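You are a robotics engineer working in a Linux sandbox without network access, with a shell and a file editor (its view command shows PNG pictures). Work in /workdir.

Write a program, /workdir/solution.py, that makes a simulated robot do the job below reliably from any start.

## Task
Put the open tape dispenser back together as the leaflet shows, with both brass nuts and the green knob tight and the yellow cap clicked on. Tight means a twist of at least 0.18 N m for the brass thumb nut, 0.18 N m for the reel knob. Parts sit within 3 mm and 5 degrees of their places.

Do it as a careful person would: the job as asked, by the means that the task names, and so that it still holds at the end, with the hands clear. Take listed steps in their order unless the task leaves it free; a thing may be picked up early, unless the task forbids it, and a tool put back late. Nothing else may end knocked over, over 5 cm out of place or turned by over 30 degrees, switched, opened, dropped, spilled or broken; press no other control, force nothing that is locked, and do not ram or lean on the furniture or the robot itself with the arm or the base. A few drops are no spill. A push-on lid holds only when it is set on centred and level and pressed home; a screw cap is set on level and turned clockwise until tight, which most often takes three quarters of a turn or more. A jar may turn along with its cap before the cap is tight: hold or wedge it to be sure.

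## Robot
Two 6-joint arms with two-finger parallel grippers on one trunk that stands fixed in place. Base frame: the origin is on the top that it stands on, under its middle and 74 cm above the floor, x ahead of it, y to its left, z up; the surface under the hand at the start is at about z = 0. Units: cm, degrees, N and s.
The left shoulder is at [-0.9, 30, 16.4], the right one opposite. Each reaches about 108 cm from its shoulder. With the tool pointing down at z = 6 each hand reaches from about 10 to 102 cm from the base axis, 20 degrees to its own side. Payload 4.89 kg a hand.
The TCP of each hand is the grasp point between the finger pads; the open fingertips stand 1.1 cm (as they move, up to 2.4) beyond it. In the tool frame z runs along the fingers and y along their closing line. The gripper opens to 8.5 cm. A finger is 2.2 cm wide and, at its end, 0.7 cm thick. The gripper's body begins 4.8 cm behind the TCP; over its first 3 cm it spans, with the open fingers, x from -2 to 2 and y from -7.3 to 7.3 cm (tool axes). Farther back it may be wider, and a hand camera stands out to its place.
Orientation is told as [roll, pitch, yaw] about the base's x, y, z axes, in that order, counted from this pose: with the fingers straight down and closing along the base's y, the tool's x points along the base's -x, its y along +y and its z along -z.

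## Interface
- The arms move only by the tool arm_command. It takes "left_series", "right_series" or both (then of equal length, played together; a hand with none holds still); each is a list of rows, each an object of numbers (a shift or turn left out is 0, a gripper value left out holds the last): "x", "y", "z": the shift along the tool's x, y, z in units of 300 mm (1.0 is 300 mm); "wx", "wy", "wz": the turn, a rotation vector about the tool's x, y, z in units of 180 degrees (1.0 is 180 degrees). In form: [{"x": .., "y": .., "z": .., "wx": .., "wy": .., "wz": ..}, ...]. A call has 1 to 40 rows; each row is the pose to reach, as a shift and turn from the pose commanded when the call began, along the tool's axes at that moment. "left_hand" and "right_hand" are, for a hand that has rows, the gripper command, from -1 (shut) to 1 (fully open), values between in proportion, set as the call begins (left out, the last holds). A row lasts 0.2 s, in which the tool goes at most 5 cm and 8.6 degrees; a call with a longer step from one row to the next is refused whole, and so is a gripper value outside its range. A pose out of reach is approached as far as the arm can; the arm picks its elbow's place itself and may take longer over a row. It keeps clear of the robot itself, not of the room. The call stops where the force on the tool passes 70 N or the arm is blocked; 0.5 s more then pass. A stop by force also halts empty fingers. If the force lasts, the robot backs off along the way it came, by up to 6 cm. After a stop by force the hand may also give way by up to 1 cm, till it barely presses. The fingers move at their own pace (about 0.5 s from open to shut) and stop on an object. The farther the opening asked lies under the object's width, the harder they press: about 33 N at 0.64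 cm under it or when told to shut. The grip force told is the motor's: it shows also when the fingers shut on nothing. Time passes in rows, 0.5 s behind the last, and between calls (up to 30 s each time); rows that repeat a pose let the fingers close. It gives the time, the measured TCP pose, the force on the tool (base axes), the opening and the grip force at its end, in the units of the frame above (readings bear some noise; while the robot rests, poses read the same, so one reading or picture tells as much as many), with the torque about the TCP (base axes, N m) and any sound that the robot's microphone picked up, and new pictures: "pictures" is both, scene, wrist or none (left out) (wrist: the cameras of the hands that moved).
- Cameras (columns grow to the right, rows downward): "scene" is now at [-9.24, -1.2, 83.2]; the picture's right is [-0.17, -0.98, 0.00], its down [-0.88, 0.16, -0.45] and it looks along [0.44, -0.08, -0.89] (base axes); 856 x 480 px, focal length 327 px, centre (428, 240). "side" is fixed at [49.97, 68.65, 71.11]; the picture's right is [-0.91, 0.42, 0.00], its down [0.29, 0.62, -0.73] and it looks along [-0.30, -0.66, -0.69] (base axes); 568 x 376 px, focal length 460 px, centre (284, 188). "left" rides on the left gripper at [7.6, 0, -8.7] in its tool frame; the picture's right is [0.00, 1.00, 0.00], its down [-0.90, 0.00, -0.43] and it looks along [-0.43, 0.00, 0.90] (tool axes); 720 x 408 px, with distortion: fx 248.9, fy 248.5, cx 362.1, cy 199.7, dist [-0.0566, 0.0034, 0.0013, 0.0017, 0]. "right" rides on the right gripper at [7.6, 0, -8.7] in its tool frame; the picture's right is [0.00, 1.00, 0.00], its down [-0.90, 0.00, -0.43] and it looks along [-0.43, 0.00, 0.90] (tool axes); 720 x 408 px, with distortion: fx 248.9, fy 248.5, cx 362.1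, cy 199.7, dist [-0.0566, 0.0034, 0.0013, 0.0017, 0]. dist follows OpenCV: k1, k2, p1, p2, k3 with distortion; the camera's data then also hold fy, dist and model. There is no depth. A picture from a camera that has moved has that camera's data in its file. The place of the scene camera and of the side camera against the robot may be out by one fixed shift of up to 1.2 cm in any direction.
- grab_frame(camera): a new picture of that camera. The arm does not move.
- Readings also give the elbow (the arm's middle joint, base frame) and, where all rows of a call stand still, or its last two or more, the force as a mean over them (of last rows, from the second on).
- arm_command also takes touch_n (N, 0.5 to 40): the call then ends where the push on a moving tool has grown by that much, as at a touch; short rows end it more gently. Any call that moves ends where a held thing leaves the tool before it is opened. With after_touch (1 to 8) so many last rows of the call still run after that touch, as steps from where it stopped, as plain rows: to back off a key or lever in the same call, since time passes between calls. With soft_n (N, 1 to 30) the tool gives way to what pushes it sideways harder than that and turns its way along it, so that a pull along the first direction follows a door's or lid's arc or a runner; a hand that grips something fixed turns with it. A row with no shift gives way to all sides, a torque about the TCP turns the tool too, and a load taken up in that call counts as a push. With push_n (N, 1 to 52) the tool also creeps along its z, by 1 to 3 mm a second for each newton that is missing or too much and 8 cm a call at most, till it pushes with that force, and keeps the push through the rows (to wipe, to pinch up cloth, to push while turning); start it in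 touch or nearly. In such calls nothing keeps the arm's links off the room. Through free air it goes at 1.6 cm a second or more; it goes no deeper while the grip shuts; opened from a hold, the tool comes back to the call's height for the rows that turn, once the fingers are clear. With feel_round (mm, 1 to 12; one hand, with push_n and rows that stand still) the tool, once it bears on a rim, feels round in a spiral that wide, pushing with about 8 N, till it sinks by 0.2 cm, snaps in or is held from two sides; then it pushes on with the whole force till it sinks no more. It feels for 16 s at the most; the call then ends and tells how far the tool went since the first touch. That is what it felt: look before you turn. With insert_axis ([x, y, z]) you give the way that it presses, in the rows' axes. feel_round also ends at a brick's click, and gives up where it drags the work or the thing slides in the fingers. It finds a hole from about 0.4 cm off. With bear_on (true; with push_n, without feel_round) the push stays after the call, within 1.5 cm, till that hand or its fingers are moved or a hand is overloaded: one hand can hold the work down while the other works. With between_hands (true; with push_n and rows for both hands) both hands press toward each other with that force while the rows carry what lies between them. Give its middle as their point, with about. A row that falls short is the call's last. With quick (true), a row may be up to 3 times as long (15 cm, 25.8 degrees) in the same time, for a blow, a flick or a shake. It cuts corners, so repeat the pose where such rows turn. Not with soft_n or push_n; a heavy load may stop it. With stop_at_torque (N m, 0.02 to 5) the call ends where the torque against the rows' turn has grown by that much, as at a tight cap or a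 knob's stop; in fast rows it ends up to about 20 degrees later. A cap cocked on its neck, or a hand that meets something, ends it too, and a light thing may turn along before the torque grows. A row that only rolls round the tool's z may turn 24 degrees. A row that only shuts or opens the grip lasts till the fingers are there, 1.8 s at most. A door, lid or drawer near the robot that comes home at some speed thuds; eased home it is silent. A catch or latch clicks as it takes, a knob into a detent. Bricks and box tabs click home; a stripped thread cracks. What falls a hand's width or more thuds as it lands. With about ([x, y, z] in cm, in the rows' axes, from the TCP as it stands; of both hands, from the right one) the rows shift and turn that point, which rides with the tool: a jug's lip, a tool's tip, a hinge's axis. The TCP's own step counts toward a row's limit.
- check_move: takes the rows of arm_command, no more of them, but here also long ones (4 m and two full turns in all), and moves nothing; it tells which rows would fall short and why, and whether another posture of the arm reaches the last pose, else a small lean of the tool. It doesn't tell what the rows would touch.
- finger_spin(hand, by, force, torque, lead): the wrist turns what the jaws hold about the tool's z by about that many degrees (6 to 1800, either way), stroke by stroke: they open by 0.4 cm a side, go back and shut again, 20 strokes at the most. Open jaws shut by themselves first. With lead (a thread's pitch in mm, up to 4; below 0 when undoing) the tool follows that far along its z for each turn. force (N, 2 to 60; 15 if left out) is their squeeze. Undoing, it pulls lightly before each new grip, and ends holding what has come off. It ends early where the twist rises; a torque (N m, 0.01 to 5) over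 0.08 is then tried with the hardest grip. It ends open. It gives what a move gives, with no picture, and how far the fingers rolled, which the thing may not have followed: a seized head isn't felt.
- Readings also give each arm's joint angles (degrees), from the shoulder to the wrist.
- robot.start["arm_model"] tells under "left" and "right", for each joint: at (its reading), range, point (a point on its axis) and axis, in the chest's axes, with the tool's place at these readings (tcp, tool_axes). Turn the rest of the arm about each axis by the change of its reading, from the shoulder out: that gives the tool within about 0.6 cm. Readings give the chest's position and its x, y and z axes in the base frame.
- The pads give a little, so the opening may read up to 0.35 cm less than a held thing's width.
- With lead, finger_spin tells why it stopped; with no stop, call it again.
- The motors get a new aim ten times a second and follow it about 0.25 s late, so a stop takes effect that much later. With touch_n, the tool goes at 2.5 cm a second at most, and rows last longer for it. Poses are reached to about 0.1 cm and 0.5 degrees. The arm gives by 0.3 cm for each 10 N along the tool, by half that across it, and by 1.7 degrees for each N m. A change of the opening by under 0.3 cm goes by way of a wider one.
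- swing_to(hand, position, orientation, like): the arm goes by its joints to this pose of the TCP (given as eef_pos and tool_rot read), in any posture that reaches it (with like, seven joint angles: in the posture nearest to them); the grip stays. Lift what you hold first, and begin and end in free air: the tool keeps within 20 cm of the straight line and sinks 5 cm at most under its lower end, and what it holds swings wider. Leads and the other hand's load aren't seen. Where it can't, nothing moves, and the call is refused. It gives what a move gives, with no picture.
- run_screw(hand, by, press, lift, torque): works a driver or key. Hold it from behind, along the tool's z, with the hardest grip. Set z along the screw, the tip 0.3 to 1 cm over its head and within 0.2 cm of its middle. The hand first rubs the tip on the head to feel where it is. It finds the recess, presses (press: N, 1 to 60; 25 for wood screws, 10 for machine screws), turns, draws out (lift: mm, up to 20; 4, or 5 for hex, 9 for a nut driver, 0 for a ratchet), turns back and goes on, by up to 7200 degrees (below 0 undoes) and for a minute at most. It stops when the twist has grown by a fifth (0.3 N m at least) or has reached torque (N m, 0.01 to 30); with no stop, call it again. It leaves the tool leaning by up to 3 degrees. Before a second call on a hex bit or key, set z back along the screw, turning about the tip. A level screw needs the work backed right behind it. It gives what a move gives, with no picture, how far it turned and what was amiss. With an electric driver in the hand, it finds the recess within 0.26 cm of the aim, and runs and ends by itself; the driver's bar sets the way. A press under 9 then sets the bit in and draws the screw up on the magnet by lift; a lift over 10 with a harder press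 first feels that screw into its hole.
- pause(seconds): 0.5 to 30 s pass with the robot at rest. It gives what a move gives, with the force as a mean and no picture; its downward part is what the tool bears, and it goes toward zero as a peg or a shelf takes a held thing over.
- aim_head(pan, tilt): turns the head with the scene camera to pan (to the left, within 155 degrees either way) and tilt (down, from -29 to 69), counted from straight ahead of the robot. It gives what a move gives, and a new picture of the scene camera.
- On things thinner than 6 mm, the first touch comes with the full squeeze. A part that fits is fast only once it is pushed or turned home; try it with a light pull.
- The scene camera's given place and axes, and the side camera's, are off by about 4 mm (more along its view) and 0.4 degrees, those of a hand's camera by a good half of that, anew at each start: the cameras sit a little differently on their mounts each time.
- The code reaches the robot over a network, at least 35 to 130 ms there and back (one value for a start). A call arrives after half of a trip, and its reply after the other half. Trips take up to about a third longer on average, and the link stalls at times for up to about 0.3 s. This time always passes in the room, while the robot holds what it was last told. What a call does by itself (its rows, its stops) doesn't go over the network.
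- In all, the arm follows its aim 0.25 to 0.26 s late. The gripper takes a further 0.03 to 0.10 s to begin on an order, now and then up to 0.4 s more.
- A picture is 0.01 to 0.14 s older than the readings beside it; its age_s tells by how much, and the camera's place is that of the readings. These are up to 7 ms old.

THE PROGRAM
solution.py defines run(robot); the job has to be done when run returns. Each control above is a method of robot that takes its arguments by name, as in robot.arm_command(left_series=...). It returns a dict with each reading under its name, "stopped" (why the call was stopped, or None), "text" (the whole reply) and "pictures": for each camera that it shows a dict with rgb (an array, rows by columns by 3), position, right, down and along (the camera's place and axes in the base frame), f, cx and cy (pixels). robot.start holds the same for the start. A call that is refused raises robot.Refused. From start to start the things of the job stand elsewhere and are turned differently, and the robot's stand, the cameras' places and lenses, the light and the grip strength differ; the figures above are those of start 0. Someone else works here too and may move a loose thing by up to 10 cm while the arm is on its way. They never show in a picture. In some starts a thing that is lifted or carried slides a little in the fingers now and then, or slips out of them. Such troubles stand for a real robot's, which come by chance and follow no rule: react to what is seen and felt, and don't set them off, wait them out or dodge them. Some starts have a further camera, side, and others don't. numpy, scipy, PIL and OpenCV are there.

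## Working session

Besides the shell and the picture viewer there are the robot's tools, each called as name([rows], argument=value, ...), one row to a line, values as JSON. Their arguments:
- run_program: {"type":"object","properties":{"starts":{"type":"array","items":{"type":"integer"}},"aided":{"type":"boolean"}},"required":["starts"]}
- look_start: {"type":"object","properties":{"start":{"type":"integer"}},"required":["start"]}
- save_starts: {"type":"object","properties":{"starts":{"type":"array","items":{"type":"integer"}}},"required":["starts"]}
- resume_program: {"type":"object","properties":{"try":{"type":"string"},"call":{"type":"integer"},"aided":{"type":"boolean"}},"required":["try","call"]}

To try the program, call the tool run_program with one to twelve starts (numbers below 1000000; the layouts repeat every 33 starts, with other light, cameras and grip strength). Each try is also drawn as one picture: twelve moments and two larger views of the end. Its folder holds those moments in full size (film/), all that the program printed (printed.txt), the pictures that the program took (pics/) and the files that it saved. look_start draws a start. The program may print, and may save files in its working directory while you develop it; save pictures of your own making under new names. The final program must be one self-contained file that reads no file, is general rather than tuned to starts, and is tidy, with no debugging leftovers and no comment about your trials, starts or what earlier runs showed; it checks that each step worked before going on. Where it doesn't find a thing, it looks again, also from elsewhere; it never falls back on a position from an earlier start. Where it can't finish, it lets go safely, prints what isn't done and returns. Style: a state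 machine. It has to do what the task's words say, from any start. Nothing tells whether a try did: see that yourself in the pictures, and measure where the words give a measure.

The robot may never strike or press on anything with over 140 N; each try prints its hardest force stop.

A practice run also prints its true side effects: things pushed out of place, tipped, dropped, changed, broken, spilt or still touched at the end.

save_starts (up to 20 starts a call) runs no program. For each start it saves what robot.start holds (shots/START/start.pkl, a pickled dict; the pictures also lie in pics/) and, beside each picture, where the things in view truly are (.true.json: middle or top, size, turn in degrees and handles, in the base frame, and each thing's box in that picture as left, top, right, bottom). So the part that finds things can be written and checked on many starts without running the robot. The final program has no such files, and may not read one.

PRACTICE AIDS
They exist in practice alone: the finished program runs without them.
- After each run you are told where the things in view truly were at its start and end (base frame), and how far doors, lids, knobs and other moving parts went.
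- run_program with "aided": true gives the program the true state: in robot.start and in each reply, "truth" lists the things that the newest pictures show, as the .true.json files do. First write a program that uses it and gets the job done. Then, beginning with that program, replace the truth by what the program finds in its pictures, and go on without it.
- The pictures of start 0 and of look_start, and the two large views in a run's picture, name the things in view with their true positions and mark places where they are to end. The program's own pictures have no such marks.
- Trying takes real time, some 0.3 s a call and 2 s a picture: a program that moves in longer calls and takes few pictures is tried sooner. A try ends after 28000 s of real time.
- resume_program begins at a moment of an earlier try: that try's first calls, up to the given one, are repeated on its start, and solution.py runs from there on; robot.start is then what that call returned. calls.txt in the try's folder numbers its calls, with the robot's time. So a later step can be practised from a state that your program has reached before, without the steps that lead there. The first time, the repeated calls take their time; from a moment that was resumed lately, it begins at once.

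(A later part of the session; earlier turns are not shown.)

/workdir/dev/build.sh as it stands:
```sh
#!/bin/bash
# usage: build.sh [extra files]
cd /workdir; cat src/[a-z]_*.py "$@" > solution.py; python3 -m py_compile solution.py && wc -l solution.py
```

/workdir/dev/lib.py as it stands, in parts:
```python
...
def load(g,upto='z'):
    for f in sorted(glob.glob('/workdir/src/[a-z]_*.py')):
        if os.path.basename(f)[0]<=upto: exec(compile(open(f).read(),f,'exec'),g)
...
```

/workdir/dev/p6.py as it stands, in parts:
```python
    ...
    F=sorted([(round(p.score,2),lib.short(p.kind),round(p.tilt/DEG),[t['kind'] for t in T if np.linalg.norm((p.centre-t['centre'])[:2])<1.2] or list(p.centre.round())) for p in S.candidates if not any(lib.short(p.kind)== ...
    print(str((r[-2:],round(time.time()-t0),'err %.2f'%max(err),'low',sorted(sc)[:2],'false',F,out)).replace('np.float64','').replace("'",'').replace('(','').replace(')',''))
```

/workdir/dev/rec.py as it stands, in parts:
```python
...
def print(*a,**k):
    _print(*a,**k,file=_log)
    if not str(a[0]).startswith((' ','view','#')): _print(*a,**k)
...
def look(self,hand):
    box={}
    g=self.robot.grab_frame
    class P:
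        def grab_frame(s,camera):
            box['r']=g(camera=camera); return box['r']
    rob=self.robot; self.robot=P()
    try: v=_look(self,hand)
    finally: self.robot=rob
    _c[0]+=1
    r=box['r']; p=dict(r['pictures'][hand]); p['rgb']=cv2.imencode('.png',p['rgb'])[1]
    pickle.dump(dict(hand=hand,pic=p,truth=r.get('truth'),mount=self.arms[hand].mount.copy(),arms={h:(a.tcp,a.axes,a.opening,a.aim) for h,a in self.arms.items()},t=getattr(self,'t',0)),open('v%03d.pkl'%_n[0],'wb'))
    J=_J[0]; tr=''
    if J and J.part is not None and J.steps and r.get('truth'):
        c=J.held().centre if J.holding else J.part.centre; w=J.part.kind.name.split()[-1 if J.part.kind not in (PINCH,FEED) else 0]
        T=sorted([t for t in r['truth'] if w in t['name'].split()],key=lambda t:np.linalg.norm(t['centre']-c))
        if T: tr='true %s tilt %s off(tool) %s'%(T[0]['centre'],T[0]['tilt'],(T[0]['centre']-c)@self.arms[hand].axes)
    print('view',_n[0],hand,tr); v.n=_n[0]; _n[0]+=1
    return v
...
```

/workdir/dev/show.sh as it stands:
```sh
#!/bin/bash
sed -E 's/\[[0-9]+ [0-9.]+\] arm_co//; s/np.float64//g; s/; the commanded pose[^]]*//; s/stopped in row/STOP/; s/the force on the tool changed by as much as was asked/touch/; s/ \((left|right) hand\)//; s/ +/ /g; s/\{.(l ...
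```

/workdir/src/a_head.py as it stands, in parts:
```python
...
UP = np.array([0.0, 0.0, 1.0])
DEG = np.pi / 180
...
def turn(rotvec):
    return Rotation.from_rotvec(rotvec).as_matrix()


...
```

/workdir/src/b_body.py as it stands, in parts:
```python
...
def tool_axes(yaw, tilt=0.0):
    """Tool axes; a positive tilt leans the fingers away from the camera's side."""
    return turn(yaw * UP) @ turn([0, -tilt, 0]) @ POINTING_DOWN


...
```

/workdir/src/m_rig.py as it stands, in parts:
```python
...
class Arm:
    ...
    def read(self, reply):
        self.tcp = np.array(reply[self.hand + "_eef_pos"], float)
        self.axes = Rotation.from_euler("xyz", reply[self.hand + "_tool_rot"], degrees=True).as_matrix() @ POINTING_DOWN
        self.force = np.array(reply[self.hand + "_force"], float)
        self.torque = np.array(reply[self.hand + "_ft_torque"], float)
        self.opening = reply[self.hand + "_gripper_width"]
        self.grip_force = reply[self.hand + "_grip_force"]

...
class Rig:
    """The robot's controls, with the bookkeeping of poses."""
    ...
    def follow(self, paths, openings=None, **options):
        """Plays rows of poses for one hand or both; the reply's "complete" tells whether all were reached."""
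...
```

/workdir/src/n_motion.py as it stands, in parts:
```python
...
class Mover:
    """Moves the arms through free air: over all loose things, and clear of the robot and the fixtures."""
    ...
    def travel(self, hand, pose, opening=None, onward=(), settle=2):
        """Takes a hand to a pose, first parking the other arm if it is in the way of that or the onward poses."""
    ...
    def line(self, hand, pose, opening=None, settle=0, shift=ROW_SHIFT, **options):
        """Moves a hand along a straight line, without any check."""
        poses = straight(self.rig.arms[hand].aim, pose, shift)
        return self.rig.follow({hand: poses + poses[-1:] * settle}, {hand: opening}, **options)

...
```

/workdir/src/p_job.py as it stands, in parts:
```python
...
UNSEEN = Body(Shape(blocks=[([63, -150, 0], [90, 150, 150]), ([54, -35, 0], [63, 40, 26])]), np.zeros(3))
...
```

```bash
cd /workdir; grep -v "^  " runs/024_start10/log.txt | sed 's/np.float64//g; s/ on the .*//' | awk '/^##/{printf "%s%s", (/CHOOSE/?"\n":" | "), $4; if(/CHOOSE/) printf " %s %s %s",$3,$5,$6; next} {sub(/^# /,""); sub(/^view [0-9]+ /,""); sub(/true.*tilt/,"t"); printf " %s", $0}' | sed -E 's/ +/ /g; s/\[ /[/g; s/off\(tool\)//g' | cut -c1-620
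```

```text
 | SURVEY left left left left left right right right right right survey case [34.65 4.98 0. ] 0.36 right right right right left left left left 
CHOOSE 95 bush | APPROACH left t 0  [0.04 0.03 -0.05] approach True [49.04 41.99 0.45] [0. 0.01 0. ] 0.65 | GRASP left t 0  [0.04 -0.01 -0.05] grip [0.03 0.01 -0. ] 0.0 0.59 | ALIGN left t 0  [-0.07 -0.02 0. ] grip [-0. 0. 0.02] 0.22 0.47 case [-0.05 0.01 0. ] 0.03 0.69 | INSERT engage [0.03 -0.01 10.32] inserted 4.98 5.0 | CHECK left t 0  [15.35 5.22 -0.11] case [-0. -0.01 0. ] 0.05 0.71 check 5.1 5.0 0.64 0.64
CHOOSE 144 bush | APPROACH left t 0  [0.06 0.02 -0.05] approach True [33.75 47.32 0.45] [0.01 -0.03 0. ] 0.63 | GRASP left t 1  [0.03 -0.01 -0.05] grip [0.01 0. 0. ] 0.0 0.64 | ALIGN left t 1  [-0.02 -0.01 0.03] grip [-0. 0. 0.05] 0.36 0.39 case [0.02 -0.01 0. ] 0.01 0.63 | INSERT engage [0.03 -0.01 10.38] inserted 4.96 5.0 | CHECK left t 0  [0.04 -34.56 -4.87] case [-0.03 0. 0. ] 0.07 0.69 check 5.0 5.0 0.68 0.68
CHOOSE 167 pinch roller | APPROACH left t 0  [-0.13 0.05 -0. ] approach True [15.36 -2.01 1.5 ] [0.07 -0.01 0. ] 0.61 | GRASP left t 0  [-0.1 -0.01 -0. ] grip [0.02 0.04 -0. ] 0.0 0.42 | ALIGN left t 0  [-0.06 0. 0.05] grip [-0. 0. -0.03] 0.28 0.52 case [0.02 0.02 0. ] 0.07 0.62 | INSERT engage [-0.04 0.03 11.38] inserted 5.94 5.9 | CHECK left t 0  [-16.03 19.7 -5.96] case [-0.01 -0.02 0. ] 0.01 0.65 check 5.7 5.9 0.77 0.77
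CHOOSE 192 feed roller | APPROACH left t 0  [-0.11 -0.02 -0. ] approach True [46.23 -4.68 1.5 ] [0.03 -0. 0. ] 0.48 | GRASP left t 0  [-0.07 -0.05 0. ] grip [0.03 0. 0. ] 0.0 0.54 | ALIGN left t 0  [-0.05 -0.07 0.04] grip [-0. 0. 0.01] 0.1 0.51 case [-0.01 -0.01 0. ] 0.06 0.69 | INSERT engage [-0.04 -0.04 11.31] inserted 5.88 5.9 | CHECK left t 0  [12.73 17.44 -5.93] case [0.02 0.02 0. ] 0.0 0.71 check 5.8 5.9 0.62 0.62
CHOOSE 213 sleeve | APPROACH right t 0  [0.09 -0.06 -0. ] approach True [8.04 28.25 2. ] [-0.06 -0.16 0. ] 0.58 | GRASP right t 0  [-0.07 -0.03 0. ] grip [-0.03 0.04 0. ] 0.0 0.53 | ALIGN right t 0  [-0.03 -0.04 -0.02] grip [-0. 0. 0.05] 0.1 0.57 case [-0.01 -0.05 0. ] 0.16 0.76 | INSERT engage [0.02 0.01 13.3 ] inserted 4.95 5.0 | CHECK right t 0  [-21.03 -16.38 -0.68] case [0.01 0.02 0. ] 0.01 0.75 check 5.0 5.0 0.71 0.71
CHOOSE 253 sleeve | APPROACH left t 0  [-0.02 -0. 0. ] approach True [34.46 31.37 2.8 ] [-0.01 -0.03 0. ] 0.67 | GRASP left t 0  [-0.04 0.03 0. ] grip [-0. -0. 0.] 0.0 0.49 | ALIGN left t 0  [0.02 0.01 0.01] grip [-0. -0. 0.05] 0.14 0.57 case [-0.11 0.01 0. ] 0.44 0.67 | INSERT engage [0.03 0.01 13.24] inserted 4.94 5.0 | CHECK left t 0  [-4.73 -18.72 -4.16] case [-0. -0.04 0. ] 0.23 0.62 check 5.1 5.0 0.72 0.72
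CHOOSE 283 bridge bar | APPROACH left t 0  [0.05 -0.03 -0. ] approach True [40.7 32. 2.3] [0.03 -0.05 0. ] 0.87 | GRASP left t 0  [0. 0.02 -0. ] grip [-0.02 -0. -0. ] 0.0 0.86 | ALIGN left t 0  [0.01 -0.04 -0.03] grip [-0.01 -0. 0.06] 0.22 0.86 case [0.08 0.09 0. ] 0.49 0.7 | INSERT engage [0.03 -0.04 11.59] inserted 8.9 9.0 | CHECK left t 0  [6.12 -19.03 -7.37] case [0. -0.02 0. ] 0.16 0.69 check 8.9 9.0 0.77 0.77
CHOOSE 316 thumb nut | APPROACH left t 0  [-0.06 -0.08 -0.05] approach True [45.97 8.73 0.75] [0.03 -0.05 0. ] 0.6 | GRASP left t 1  [-0.03 0.02 -0.05] grip [-0.05 -0. 0. ] 0.0 0.6 | ALIGN left t 1  [0. 0.01 -0.08] grip [-0. 0. 0.05] 0.0 0.37 case [0.02 -0.04 0. ] 0.06 0.63 | INSERT engage [0.02 0.01 12. ] inserted 10.14 10.1 | TIGHTEN | CHECK left t 0  [7.12 1.63 -9.48] case [-0.02 0.12 0. ] 0.58 0.65 check 9.5 9.6 0.66 0.66
CHOOSE 484 thumb nut | APPROACH left t 0  [-0.02 -0.02 -0.05] approach True [36.18 39.01 1.55] [-0.02 -0.02 0. ] 0.64 | GRASP left t 2  [-0.02 -0.03 -0.05] grip [0.02 0.01 -0. ] 0.0 0.46 | ALIGN left t 2  [-0.03 -0.03 0.02] grip [-0. 0. -0.] 0.1 0.37 case [-0.01 -0.01 0. ] 0.08 0.68 | INSERT engage [0.04 0.02 11.9 ] inserted 10.15 10.1 | TIGHTEN | CHECK left t 0  [-14.4 -21.77 -9.13] case [-0.26 0.05 0. ] 0.11 0.79 check 9.5 9.6 0.61 0.61
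CHOOSE 654 guide spool | APPROACH left t 0  [-0.01 -0.13 -0.05] approach False [23.84 15.87 1.95] [-0.01 -0.14 0. ] 0.74 | GRASP left t 0  [-0.08 0.02 -0.02] grip [-0.01 0. 0.03] 0.0 0.66 | SET_DOWN | APPROACH left t 0  [-0.01 -0.02 -0.05] approach True [18. 12.16 1.95] [-0.01 0.04 0. ] 0.77 | GRASP left t 1  [-0.05 -0.03 -0.05] grip [-0. 0.02 0. ] 0.0 0.54 | ALIGN left t 1  [-0.02 -0.03 0.04] grip [-0.01 0. 0.01] 0.2 0.53 case [0.1 0.03 0. ] 0.4 0.64 | INSERT engage [0.04 0.04 12.27] inserted 5.0 5.0 | CHECK left t 0  [-4.41 11.52 -4.98] case [-0.08 0.05 0. ] 0.23 0.7 check 4.9 5.0 0.6 0.6
CHOOSE 711 cap | APPROACH left t 0  [-0.04 0.12 0.05] approach True [19.96 -17.93 0.75] [0.09 -0. 0. ] 0.71 | GRASP left t 0  [-0.03 -0.04 0.05] grip [0. 0.03 -0. ] 0.0 0.6 | ALIGN left t 0  [0.04 -0.01 -0.05] grip [-0. 0. -0.01] 0.3 0.46 case [-0.08 -0.02 0. ] 0.56 0.66 | INSERT engage [-0.1 0.12 10.91] inserted 8.98 8.97 | CHECK left t 0  [4.44 27.08 -9.05] case [-0.03 0. 0. ] 0.16 0.69 check 9.07 8.97 0.64 0.64
CHOOSE 734 reel hub | APPROACH right t 0  [-0.04 -0.08 0. ] approach True [37.27 -15.84 2.3 ] [0.03 -0.01 0. ] 0.44 | GRASP right t 0  [-0.01 -0.05 0. ] grip [0.02 0. 0. ] 0.0 0.4 | ALIGN right t 0  [-0.02 -0.06 0.03] grip [0.01 0. 0.09] 0.0 0.53 case [0.06 -0.01 0. ] 0.73 0.72 | INSERT engage [-0.04 -0.07 13.8 ] inserted 4.89 5.0 | CHECK right t 0  [-10.34 12.38 -4.93] case [0.02 -0.1 0. ] 0.18 0.76 check 5.0 5.0 0.51 0.51
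CHOOSE 770 tape roll | APPROACH right t 0  [-0.11 0.04 0. ] approach True [46.07 -35.25 1. ] [0.08 -0. 0. ] 0.82 | GRASP right t 0  [0.07 0.03 -0. ] grip [0.09 0. -0. ] 0.0 0.71 | ALIGN right t 0  [-0.02 0.07 0.05] grip [-0.01 0. 0.19] 0.2 0.68 case [-0.01 0.04 0. ] 0.13 0.72 | INSERT engage [-0.01 -0.01 12.42] inserted 6.11 6.25 | CHECK right t 0  [-19.92 30.96 -6.69] case [-0.07 -0.13 0. ] 0.43 0.69 check 6.25 6.25 0.7 0.7
CHOOSE 812 reel flange | APPROACH left t 0  [-0.04 0.02 -0.05] approach True [15.19 -27.82 0.75] [0.02 0.04 0. ] 0.83 | GRASP left t 0  [-0.1 -0.01 -0.05] grip [-0.02 -0.01 -0. ] 0.0 0.62 | ALIGN left t 0  [-0.03 0.02 0.02] grip [-0. 0. 0.01] 0.14 0.46 case [0.05 0.06 0. ] 0.18 0.71 | INSERT engage [-0.01 0.07 12.24] inserted 8.25 8.25 | CHECK left t 0  [4.87 34.53 -7.83] case [0.03 0.02 0. ] 0.05 0.69 check 8.25 8.25 0.65 0.65
CHOOSE 851 reel knob | APPROACH right t 0  [-0.12 -0.06 -0. ] approach True [49.99 -17.03 0.8 ] [0.02 -0.06 0. ] 0.51 | GRASP right t 0  [-0.11 0.03 -0. ] grip [-0.01 0. -0. ] 0.0 0.5 | ALIGN right t 0  [-0.15 -0. 0.04] grip [-0.01 -0. 0.02] 0.22 0.47 case [-0.05 -0.06 0. ] 0.36 0.77 | INSERT engage [0.04 -0.05 12.23] inserted 10.53 10.55 | TIGHTEN | CHECK right t 0  [-7.5 20.95 -9.64] case [-0.13 -0.14 0. ] 0.95 0.71 check 9.6 9.7 0.7 0.7
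CHOOSE 1044 [] | FINISH The dispenser is put together.
```

```bash
cd /workdir && grep -v "^  " runs/024_start0/log.txt | sed -n '/CHOOSE feed/,$p' | grep -v "^view.* $" | head -40 | cut -c1-200; grep -A14 "TIGHTEN" runs/024_start10/log.txt > /tmp/l; dev/show.sh /tmp/l 250 | grep -v "^#\|^view"
```

```text
## 89 212 CHOOSE feed roller on the feed shaft
## 89 212 INSPECT feed roller on the feed shaft
# inspect 0 [43.71  1.1   1.5 ] 0.0 -0.4
## 89 212 SURVEY feed roller on the feed shaft
view 30 left true [45.3, 1.8, 1.2] tilt 90 off(tool) [ 0.11  0.08 -0.02]
view 31 left true [45.3, 1.8, 1.2] tilt 90 off(tool) [ 0.02  0.13 -0.04]
view 32 left true [45.3, 1.8, 1.2] tilt 90 off(tool) [-0.1   0.07 -0.06]
view 33 left true [45.3, 1.8, 1.2] tilt 90 off(tool) [-0.09 -0.08 -0.07]
view 34 left true [45.3, 1.8, 1.2] tilt 90 off(tool) [ 0.03 -0.13 -0.03]
view 35 right true [45.3, 1.8, 1.2] tilt 90 off(tool) [-0.09 -0.09 -0.06]
view 36 right true [45.3, 1.8, 1.2] tilt 90 off(tool) [-0.11  0.02 -0.09]
view 37 right true [45.3, 1.8, 1.2] tilt 90 off(tool) [-0.05  0.12 -0.05]
view 38 right true [45.3, 1.8, 1.2] tilt 90 off(tool) [ 0.1   0.09 -0.01]
view 39 right true [45.3, 1.8, 1.2] tilt 90 off(tool) [ 0.13 -0.04 -0.01]
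# survey case [ 33.94 -14.53   0.  ] 0.66
## 109 245 CHOOSE feed roller on the feed shaft
## 109 245 INSPECT feed roller on the feed shaft
# inspect 0 [43.73  1.09  1.5 ] 0.0 -0.4
## 109 245 SURVEY feed roller on the feed shaft
view 40 left true [45.3, 1.8, 1.2] tilt 90 off(tool) [ 0.1   0.09 -0.02]
view 41 left true [45.3, 1.8, 1.2] tilt 90 off(tool) [ 0.    0.13 -0.04]
view 42 left true [45.3, 1.8, 1.2] tilt 90 off(tool) [-0.11  0.06 -0.06]
view 43 left true [45.3, 1.8, 1.2] tilt 90 off(tool) [-0.08 -0.1  -0.06]
view 44 left true [45.3, 1.8, 1.2] tilt 90 off(tool) [ 0.05 -0.12 -0.03]
view 45 right true [45.3, 1.8, 1.2] tilt 90 off(tool) [-0.11 -0.04 -0.06]
view 46 right true [45.3, 1.8, 1.2] tilt 90 off(tool) [-0.09  0.07 -0.08]
view 47 right true [45.3, 1.8, 1.2] tilt 90 off(tool) [ 0.01  0.13 -0.04]
view 48 right true [45.3, 1.8, 1.2] tilt 90 off(tool) [ 0.13  0.04 -0.  ]
view 49 right true [45.3, 1.8, 1.2] tilt 90 off(tool) [ 0.1  -0.09 -0.02]
# survey case [ 33.94 -14.51   0.  ] 0.63
## 129 313 CHOOSE feed roller on the feed shaft
## 129 313 INSPECT feed roller on the feed shaft
# inspect 0 [43.72  1.11  1.5 ] 0.0 -0.4
## 129 313 SURVEY feed roller on the feed shaft
view 50 left true [45.3, 1.8, 1.2] tilt 90 off(tool) [ 0.13  0.01 -0.02]
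view 51 left true [45.3, 1.8, 1.2] tilt 90 off(tool) [ 0.08  0.1  -0.01]
view 52 left true [45.3, 1.8, 1.2] tilt 90 off(tool) [-0.04  0.11 -0.05]
view 53 left true [45.3, 1.8, 1.2] tilt 90 off(tool) [-0.11 -0.02 -0.07]
view 54 left true [45.3, 1.8, 1.2] tilt 90 off(tool) [-0.03 -0.12 -0.05]
view 55 right true [45.3, 1.8, 1.2] tilt 90 off(tool) [-0.03 -0.12 -0.05]
 390.9 finger_spin l n0 {'hand': 'left', 'by': 1800, 'force': 15, 'torque': 0.3, 'lead': 1.0} -> [40.29 12.93 12.9 ] [0.5, -0.7, -170.1] F[0. -0.9 -0.5] T[0.01 -0.02 0.02] w3.84 g0 ['fingers rolled: 1070.0', 'strokes: 7']
 459.4 finger_spin l n0 {'hand': 'left', 'by': 1800, 'force': 15, 'torque': 0.3, 'lead': 1.0} -> [40.26 12.97 12.64] [-0.2, -0.9, -170.4] F[0.8 0.9 0.5] T[0.03 0.02 -0.01] w3.84 g0 ['fingers rolled: 1080.0', 'strokes: 7']
 478.6 finger_spin l n0 {'hand': 'left', 'by': 1800, 'force': 15, 'torque': 0.3, 'lead': 1.0} -> [40.3 12.98 12.62] [-0.3, 0.6, -23.1] F[0. -0.1 -0.4] T[-0.02 -0.02 0. ] w3.84 g0 ['fingers rolled: 21.0', 'strokes: 2', 'stopped: the twist at the wrist
 480.2 l n4 h-1.0 -> [40.29 12.99 12.64] [-0.2, 0.7, -23.1] F[-0.4 0.2 0.9] T[0. 0.02 0. ] w2.53 g35 
 481.2 l n10 {'stop_at_torque': 0.23} -> [40.31 12.98 12.64] [-0.2, 0.6, -24.0] F[0.5 -0.8 0.7] T[0.08 -0.08 -0.19] w2.53 g35 ['STOP 2: the torque grew by the amount asked]
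 482.8 l n4 h-0.07 -> [40.31 12.98 12.64] [-0.2, 0.6, -23.5] F[-0.3 0.5 0.7] T[-0.01 0. 0. ] w3.91 g0 
 484.0 l n3 -> [40.35 13.07 15.91] [-0.2, 0.6, -23.5] F[0.7 -0.3 -0.5] T[0.05 0.02 0. ] w3.91 g0 
 487.4 l n10 h0.31 -> [36.07 38.76 7.75] [-0.2, 0.1, -29.6] F[0.3 1.3 -0.1] T[0.03 -0.03 0.01] w5.52 g0 
--
 559.4 finger_spin l n0 {'hand': 'left', 'by': 1800, 'force': 15, 'torque': 0.3, 'lead': 1.0} -> [29. 12.84 12.72] [-0.6, -0.9, -179.8] F[0.1 0. 0. ] T[-0.01 0.01 -0.02] w3.85 g0 ['fingers rolled: 1080.0', 'strokes: 7']
 627.4 finger_spin l n0 {'hand': 'left', 'by': 1800, 'force': 15, 'torque': 0.3, 'lead': 1.0} -> [28.94 12.85 12.36] [-1.0, -0.2, 179.6] F[-1.1 -0.7 -0.2] T[0.01 0. -0.02] w3.85 g0 ['fingers rolled: 1080.0', 'strokes: 7']
 647.6 finger_spin l n0 {'hand': 'left', 'by': 1800, 'force': 15, 'torque': 0.3, 'lead': 1.0} -> [28.95 12.86 12.36] [0.5, 0.9, -24.6] F[0.6 0.2 0.3] T[0.02 0. 0.03] w3.85 g0 ['fingers rolled: 11.0', 'strokes: 2', 'stopped: the twist at the wrist ros
 649.7 l n4 h-1.0 -> [28.95 12.86 12.37] [0.5, 0.9, -24.6] F[0.5 0.8 -0.8] T[-0.16 0.12 0.1 ] w2.51 g35 
 650.6 l n10 {'stop_at_torque': 0.23} -> [28.96 12.86 12.36] [0.4, 0.9, -25.6] F[-0.3 0.5 0. ] T[-0.01 0.03 -0.09] w2.51 g34 ['STOP 2: the torque grew by the amount asked]
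 652.3 l n4 h-0.07 -> [28.96 12.86 12.36] [0.4, 0.9, -25.1] F[-0.2 -0.9 0.7] T[0.03 -0.03 0. ] w3.92 g0 
 653.5 l n3 -> [28.92 12.94 15.78] [0.4, 0.9, -25.1] F[-0.6 0. 0. ] T[-0.02 0. 0.02] w3.92 g0 
 661.9 l n14 h0.32 -> [22.82 15.1 8.01] [0.0, -24.0, 30.2] F[0.2 -0.8 0.3] T[0. -0.04 0.03] w5.61 g0 
--
 942.5 finger_spin r n0 {'hand': 'right', 'by': 1800, 'force': 15, 'torque': 0.3, 'lead': 1.25} -> [35.78 -0.02 12.85] [-0.3, 0.2, -114.7] F[-0.2 -0.5 0.5] T[0.01 -0.02 -0.01] w5.19 g0 ['fingers rolled: 1030.0', 'strokes: 7']
 1004.2 finger_spin r n0 {'hand': 'right', 'by': 1800, 'force': 15, 'torque': 0.3, 'lead': 1.25} -> [35.74 -0.06 12.56] [-0.2, 0.2, -114.6] F[0.3 0.1 -0.1] T[0.01 0.03 -0.03] w5.19 g0 ['fingers rolled: 900.0', 'strokes: 6']
 1038.3 finger_spin r n0 {'hand': 'right', 'by': 1800, 'force': 15, 'torque': 0.3, 'lead': 1.25} -> [35.7 -0.13 12.52] [0.4, -0.4, 60.8] F[-0.4 1.3 0.1] T[-0.02 -0.02 0. ] w5.18 g0 ['fingers rolled: 234.0', 'strokes: 4', 'stopped: the twist at the wr
 1040.0 r n4 h-1.0 -> [35.69 -0.14 12.54] [0.3, -0.4, 60.8] F[-0.5 -0.9 -0.7] T[0.01 -0.04 -0.01] w3.49 g35 
 1040.9 r n10 {'stop_at_torque': 0.23} -> [35.69 -0.14 12.54] [0.3, -0.4, 59.4] F[-0.4 0.5 0.2] T[0.2 0.27 -0.24] w3.49 g35 ['STOP 2: the torque grew by the amount asked]
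 1042.5 r n4 h0.15 -> [35.68 -0.14 12.53] [0.3, -0.4, 59.7] F[0.5 -0.3 0.1] T[0.03 0.01 -0.03] w4.86 g0 
 1043.8 r n3 -> [35.5 -0.11 15.87] [0.3, -0.4, 59.7] F[0.4 -0.4 0. ] T[0. 0. 0.03] w4.86 g0 
 1046.6 l n5 -> [44.46 67.23 33.76] [0.0, 0.1, 49.9] F[-0.3 -0.1 0.2] T[-0.03 0.03 0.01] w5.38 g0 
```

```bash
cd /workdir && grep -l "finger_spin" runs/0[01]*/log.txt runs/02[012]*/log.txt | tr '\n' ' '; for f in $(grep -l "stop_at_torque\|pause" runs/0[01]*/log.txt runs/02[012]*/log.txt); do echo $f; dev/show.sh $f 170 | sed -n '/finger_spin/,$p' | grep -v "^view" | sed -E 's/ -> \[[^]]*\]//; s/F\[[^]]*\]//' | head -42; done | head -90
```

```text
runs/015_start10/log.txt runs/016_start10/log.txt runs/017_start10/log.txt runs/018_start10/log.txt runs/019_start10/log.txt runs/021_start10/log.txt runs/017_start10/log.txt
 513.5 finger_spin l n0 {'hand': 'left', 'by': 1800, 'force': 15, 'lead': 1.0, 'torque': 0.3} [0.3, 0.4, 179.9]  T[-0.01 0.01 -0.03]
{'stopped': None, 'time': 513.5, 'left_eef_pos': [29.11, 13.03, 13.23], 'left_tool_rot': [0.3, 0.4, 179.9], 'left_force': [0.3, 1.3, -0.6], 'left_mean force': [0.03, -0.1
 515.2 l n4 h-1.0 [0.3, 0.3, 179.9]  T[0.07 -0.02 0.04] w2.53 g34 
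 516.8 l n5 {'stop_at_torque': 0.3} [0.2, 0.3, 177.0]  T[0.01 0.01 0.06] w2.53 g35 
 518.4 l n5 {'stop_at_torque': 0.3} [0.2, 0.3, 173.9]  T[0.01 0.01 0.03] w2.53 g35 
 520.0 l n5 {'stop_at_torque': 0.3} [0.2, 0.3, 170.9]  T[0.02 0.02 0.01] w2.53 g35 
 521.5 l n3 h-0.15 [0.2, 0.3, 170.9]  T[-0.04 -0.02 -0.02] w3.64 g0 
 522.3 l n1 [0.3, 0.5, 170.9]  T[-0.01 0. 0.01] w3.64 g0 
spool ((-1.1754294445987794), 'left', -60, 0, (-0.24952603803418394), (9.675525734192224))
 528.1 l n20 h0.29 [0.0, 0.0, -60.1]  T[-0.02 0.02 -0.01] w5.53 g0 
refit [-0.043 0.056 0. ]
 529.5 l n2 h-0.06 [0.0, 0.1, -60.2]  T[-0.02 0.01 0.01] w4.04 g0 
 532.1 l n2 {'touch_n': 5} [0.0, 0.1, -60.1]  T[0. 0.03 0.01] w4.00 g0 
 533.1 l n2 [0.0, 0.0, -60.2]  T[0.02 0. 0. ] w4.06 g0 
 534.8 l n4 h-1.0 [0.0, 0.0, -60.1]  T[0.03 0.02 -0.02] w2.62 g35 
rel [0.041 0.02 2.75 ]
 535.8 l n2 [0.0, 0.1, -60.1]  T[0. 0.03 0. ] w2.62 g34 
 538.8 l n9 [-0.1, 0.2, -90.2]  T[0.02 -0.03 -0.03] w2.62 g35 
inhand change [0.044 -0.052 0. ]
case [-0.245 0.036 0. ] -90.32391142775467
 540.2 l n2 [-0.1, 0.2, -90.2]  T[-0.01 -0.02 0.02] w2.62 g34 
 part at [-0.028 -0.052 10.31 ]
 541.3 l n3 {'touch_n': 8} [-0.1, 0.2, -90.2]  T[0.03 0. 0. ] w2.62 g35 ["STOP 1: touch]
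 part at [-0.018 -0.052 9.89 ]
 547.2 l n2 {'push_n': 10, 'feel_round': 4} [-0.2, -0.1, -90.2]  T[-0.01 0.01 -0.01] w2.62 g35 ['went: [0.15, 0.12, -4.89]', 'STOP 2: i
 part at [-0.125 0.103 5. ]
 548.6 l n3 h-0.2 [-0.2, -0.1, -90.2]  T[0.02 0.02 0. ] w3.36 g0 
 550.1 l n4 [-0.1, -0.1, -90.2]  T[0.03 0.02 0. ] w3.36 g0 
cap ((2.576465595760323), 'left', -60, 0, (4.023527729601002), (12.515544857069845))
 552.8 r n7 [0.1, 0.3, -90.0]  T[0. 0. 0.01] w2.36 g0 
 555.2 l n9 h0.06 [0.0, -0.1, -60.3]  T[-0.03 0.03 -0.03] w4.46 g0 
refit [-0.073 -0.013 0. ]
 556.5 l n2 h-0.29 [0.0, -0.2, -59.8]  T[0.01 0.01 0.01] w2.95 g0 
 558.0 l n2 {'touch_n': 5} [0.0, -0.2, -59.8]  T[-0.01 0. 0. ] w2.95 g0 
 559.6 l n4 h-1.0 [0.0, -0.2, -59.8]  T[0.01 -0.02 0.03] w1.61 g35 
rel [-0.028 -0.002 2.73 ]
 560.6 l n2 [0.0, -0.2, -59.8]  T[-0.01 -0.01 0. ] w1.61 g35 
 563.3 l n10 [-0.2, -0.2, -0.5]  T[0. -0.01 0.02] w1.61 g35 
inhand change [-0.02 0.018 0. ]
case [0.149 0.078 0. ] -90.29246429677315
 564.7 l n2 [-0.2, -0.2, -0.5]  T[-0.02 -0.04 -0.01] w1.61 g35 
 565.7 l n2 [-0.2, -0.1, -0.5]  T[-0.02 -0.02 -0.02] w1.61 g35 
runs/018_start10/log.txt
 657.5 finger_spin l n0 {'hand': 'left', 'by': 1800, 'force': 15, 'lead': 1.0, 'torque': 0.3} [0.0, -0.5, -96.6]  T[0. -0.01 -0.02
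time: 657.5
left_eef_pos: [40.44, 12.72, 12.17]
left_tool_rot: [0.0, -0.5, -96.6]
left_force: [-0.6, -0.2, -0.6]
left_mean force: [0.12, 0.24, -0.03]
left_ft_torque: [0.0, -0.01, -0.02]
left_gripper_width: 0.02
left_grip_force: 25.7
left_joint angles: [22.9, 1.3, 0.0, 123.8, 125.2, 89.6, -73.7]
left_elbow: [6.73, 41.03, 58.96]
right_eef_pos: [19.37, -85.88, 30.47]
right_tool_rot: [0.0, -0.1, -90.0]
right_force: [-0.1, -0.1, 0.3]
right_mean force: [-0.03, 0.05, 0.04]
right_ft_torque: [0.0, 0.01, 0.01]
right_gripper_width: 2.36
right_grip_force: 0.1
right_joint angles: [-90.1, -7.0, 0.0, 102.8, 95.9, 90.0, -0.1]
right_elbow: [6.77, -36.7, 58.95]
chest position: [0.01, 0.01, 16.4]
chest axes: [[1.0, 0.0, 0.0], [0.0, 1.0, 0.0], [0.0, 0.0, 1.0]]
head pan, tilt: [-0.1, 62.9]
fingers rolled: 127.0
strokes: 2
stopped: the grip shut on nothing
 658.5 l n2 [0.1, -0.5, -96.6]  T[0.01 -0.02 0.01] w0.02 g26 
runs/019_start10/log.txt
 696.1 finger_spin l n0 {'hand': 'left', 'by': 1800, 'force': 15, 'lead': 1.0, 'torque': 0.3} [0.0, -0.2, -26.0]  T[0.02 0.04 0.01] w
time: 696.1
left_eef_pos: [28.98, 13.13, 11.99]
left_tool_rot: [0.0, -0.2, -26.0]
left_force: [0.6, 0.3, 0.1]
left_mean force: [-0.04, -0.09, 0.35]
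left_ft_torque: [0.02, 0.04, 0.01]
left_gripper_width: 3.87
left_grip_force: 0.0
left_joint angles: [30.2, -11.0, 0.0, 135.1, 124.2, 90.0, 4.2]
left_elbow: [-1.17, 45.7, 58.24]
right_eef_pos: [19.37, -85.87, 30.46]
right_tool_rot: [0.0, -0.1, -90.0]
right_force: [0.6, -0.7, 0.3]
right_mean force: [-0.08, -0.1, -0.01]
right_ft_torque: [0.01, 0.03, 0.01]
right_gripper_width: 2.42
right_grip_force: 0.0
```

```bash
cd /workdir && for r in 019 021; do echo $r; dev/show.sh runs/${r}_start10/log.txt 400 | sed -n '/finger_spin/,$p' | grep -E "^ [0-9]+\.[0-9] |yaw|nut|knob" | sed -E 's/ -> \[[^]]*\] \[[^,]*,[^,]*,/ /; s/F\[[^]]*\]//; s/.hand.*torque.: 0.3//' | cut -c1-110 | head -48; done
```

```text
019
 696.1 finger_spin l n0 {}  -26.0]  T[0.02 0.04 0.01] w3.87 g0 ['fingers rolled: 1055.0', 'strokes: 8', 'stopp
 697.2 l n2  -26.0]  T[0.01 -0.02 0. ] w3.87 g0 
021
 873.8 finger_spin r n0 {}  -110.7]  T[-0.01 -0.02 0. ] w5.20 g0 ['fingers rolled: 1010.0', 'strokes: 7']
 935.8 finger_spin r n0 {}  -111.1]  T[0.02 0.03 0.03] w5.20 g0 ['fingers rolled: 900.0', 'strokes: 6']
 1004.9 finger_spin r n0 {}  19.0]  T[0. 0. -0.02] w5.20 g0 ['fingers rolled: 825.0', 'strokes: 7', 'stopped: 
```

```bash
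cd /workdir && cat > dev/tight.py <<'E'
import sys,re,pickle,numpy as np
for run in sys.argv[1:]:
    L=open('runs/%s/log.txt'%run).read().split('\n'); out=[]
    for i,l in enumerate(L):
        if l.startswith('##') and 'TIGHTEN' in l and 'INSERT' in [x for x in L[:i] if x.startswith('##')][-1]:
            a=int([x for x in L[:i] if x.startswith('view')][-1].split()[1]); nxt=[j for j in range(i,len(L)) if L[j].startswith('view')]
            if not nxt: continue
            w='knob' if 'knob' in l else 'nut'; y=[]
            for n in (a,a+1):
                d=pickle.load(open('runs/%s/v%03d.pkl'%(run,n),'rb')); tcp=d['arms'][d['hand']][0]
                if not d['truth']: break
                t=min([t for t in d['truth'] if w in t['name']],key=lambda t:np.linalg.norm(t['centre']-tcp)); c=[t for t in d['truth'] if 'case' in t['name']][0]; y.append(t['yaw']-c['yaw'])
            rolled=re.findall(r'rolled: (\d+)',' '.join(L[i:nxt[0]]))
            out.append('%s %s %s'%(w,round((y[0]-y[1])%360) if len(y)==2 else '',','.join(rolled)))
    print(run,' | '.join(out))
E
python3 dev/tight.py 024_start10 024_start2
```

```text
024_start10 nut 26 1070,1080,21 | nut 26 1080,1080,11 | knob 14 1030,900,234
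024_start2 nut 25 1030,900,234 | nut 27 1070,1080,21 | knob 27 1020,900,240
```

```bash
cd /workdir && grep -n "finger_spin" runs/024_start10/calls.txt | tail -2 | cut -c1-150; cat > dev/t14.py <<'E'
def run(robot):
    rig=Rig(robot); mv=Mover(rig,[UNSEEN]); 
    def probe(h,w,width):
        A=rig.arms[h]; mv.line(h,A.aim,0,settle=4); out=[]
        for d in [0]+[4]*8+[-6]*18+[6]*6+[4]*18:
            r=rig.follow({h:[(A.aim[0],A.aim[1]@turn(d*DEG*UP))]},pictures='wrist')
            t=min([t for t in r['truth'] if w in t['name']],key=lambda t:np.linalg.norm(t['centre']-A.tcp)); c=[t for t in r['truth'] if 'case' in t['name']][0]
            out.append('%d:%.0f/%.0f/%.2f'%(d,r[h+'_tool_rot'][2],t['yaw']-c['yaw'],A.torque[2]))
            if 'heard' in r['text']: out.append(r['text'].split('heard')[1][:20])
        print('# PROBE',w,' '.join(out)); mv.line(h,A.aim,width+1.4,settle=3); mv.line(h,(A.aim[0]+5*UP,A.aim[1]),settle=1)
        return r
    r=probe('right','knob',3.5)
    t=[t for t in r['truth'] if 'nut' in t['name']][0]; p=np.array([*t['centre'][:2],12.5]); R=tool_axes(-20*DEG)
    mv.travel('left',(p+4*UP,R),4.0); A=rig.arms['left']; mv.line('left',(p,R),settle=2); mv.line('left',(2*p-A.tcp,R),settle=2)
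    probe('left','nut',2.55)
E
dev/build.sh dev/rec.py dev/t14.py
```

```text
307:307 1004.2 s finger_spin
308:308 1038.3 s finger_spin
1581 solution.py
```

resume_program(try="024_start10", call=308, aided=true)

```text
start 10: the program ran to its end; ended at 750 s after 111 calls; force stops 0; side effects: none; picture: runs/025_start10/film.png
truly, at the start (base frame, cm): open dispenser case middle [34.8, 5.0, 5.6], turned -90.0 degrees; brass bush middle [33.7, 47.3, 0.5], turned -68.0 degrees; pillar sleeve middle [34.5, 31.4, 2.8], turned -116.0 degrees; brass bush middle [49.0, 42.0, 0.5], turned -84.0 degrees; pillar sleeve middle [8.1, 28.3, 2.0], turned 172.0 degrees; ribbed feed roller middle [46.3, -4.7, 1.5], turned -149.0 degrees; rubber pinch roller middle [15.4, -2.1, 1.5], turned 168.0 degrees; bridge bar middle [40.7, 32.0, 2.3], turned 0.0 degrees; guide spool middle [23.9, 15.9, 2.0], turned 116.0 degrees; reel hub middle [37.3, -15.9, 2.3], turned 145.0 degrees; small tape roll middle [46.1, -35.2, 1.0], turned -175.0 degrees; reel flange middle [15.2, -27.9, 0.8], turned -115.0 degrees; brass thumb nut middle [36.2, 39.0, 1.6], turned 107.0 degrees; brass thumb nut middle [46.0, 8.7, 0.8], turned 108.0 degrees; shaft cap middle [20.0, -17.9, 0.7], turned -92.0 degrees; reel knob middle [50.1, -17.0, 0.8], turned -45.0 degrees
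truly, at the end (base frame, cm): open dispenser case middle [36.2, 5.4, 5.6], turned -84.0 degrees; brass bush middle [34.1, 13.0, 5.5], turned -138.0 degrees; pillar sleeve middle [26.5, 13.6, 0.7], turned 0.0 degrees; brass bush middle [36.6, 13.4, 5.5], turned -94.0 degrees; pillar sleeve middle [40.9, 13.8, 7.0], turned 164.0 degrees; ribbed feed roller middle [34.1, 13.0, 7.4], turned -143.0 degrees; rubber pinch roller middle [36.5, 13.3, 7.4], turned -142.0 degrees; bridge bar middle [40.7, 32.0, 2.3], turned 0.0 degrees; guide spool middle [24.4, 15.4, 2.0], turned 120.0 degrees; reel hub middle [38.2, 0.7, 7.3], turned -179.0 degrees; small tape roll middle [46.1, -35.2, 1.0], turned -175.0 degrees; reel flange middle [15.2, -27.9, 0.8], turned -115.0 degrees; brass thumb nut middle [36.2, 39.0, 1.6], turned 107.0 degrees; brass thumb nut middle [38.9, 14.0, 6.5], turned -105.0 degrees; shaft cap middle [20.0, -17.9, 0.7], turned -92.0 degrees; reel knob middle [32.5, -2.0, 5.8], turned -167.0 degrees
```

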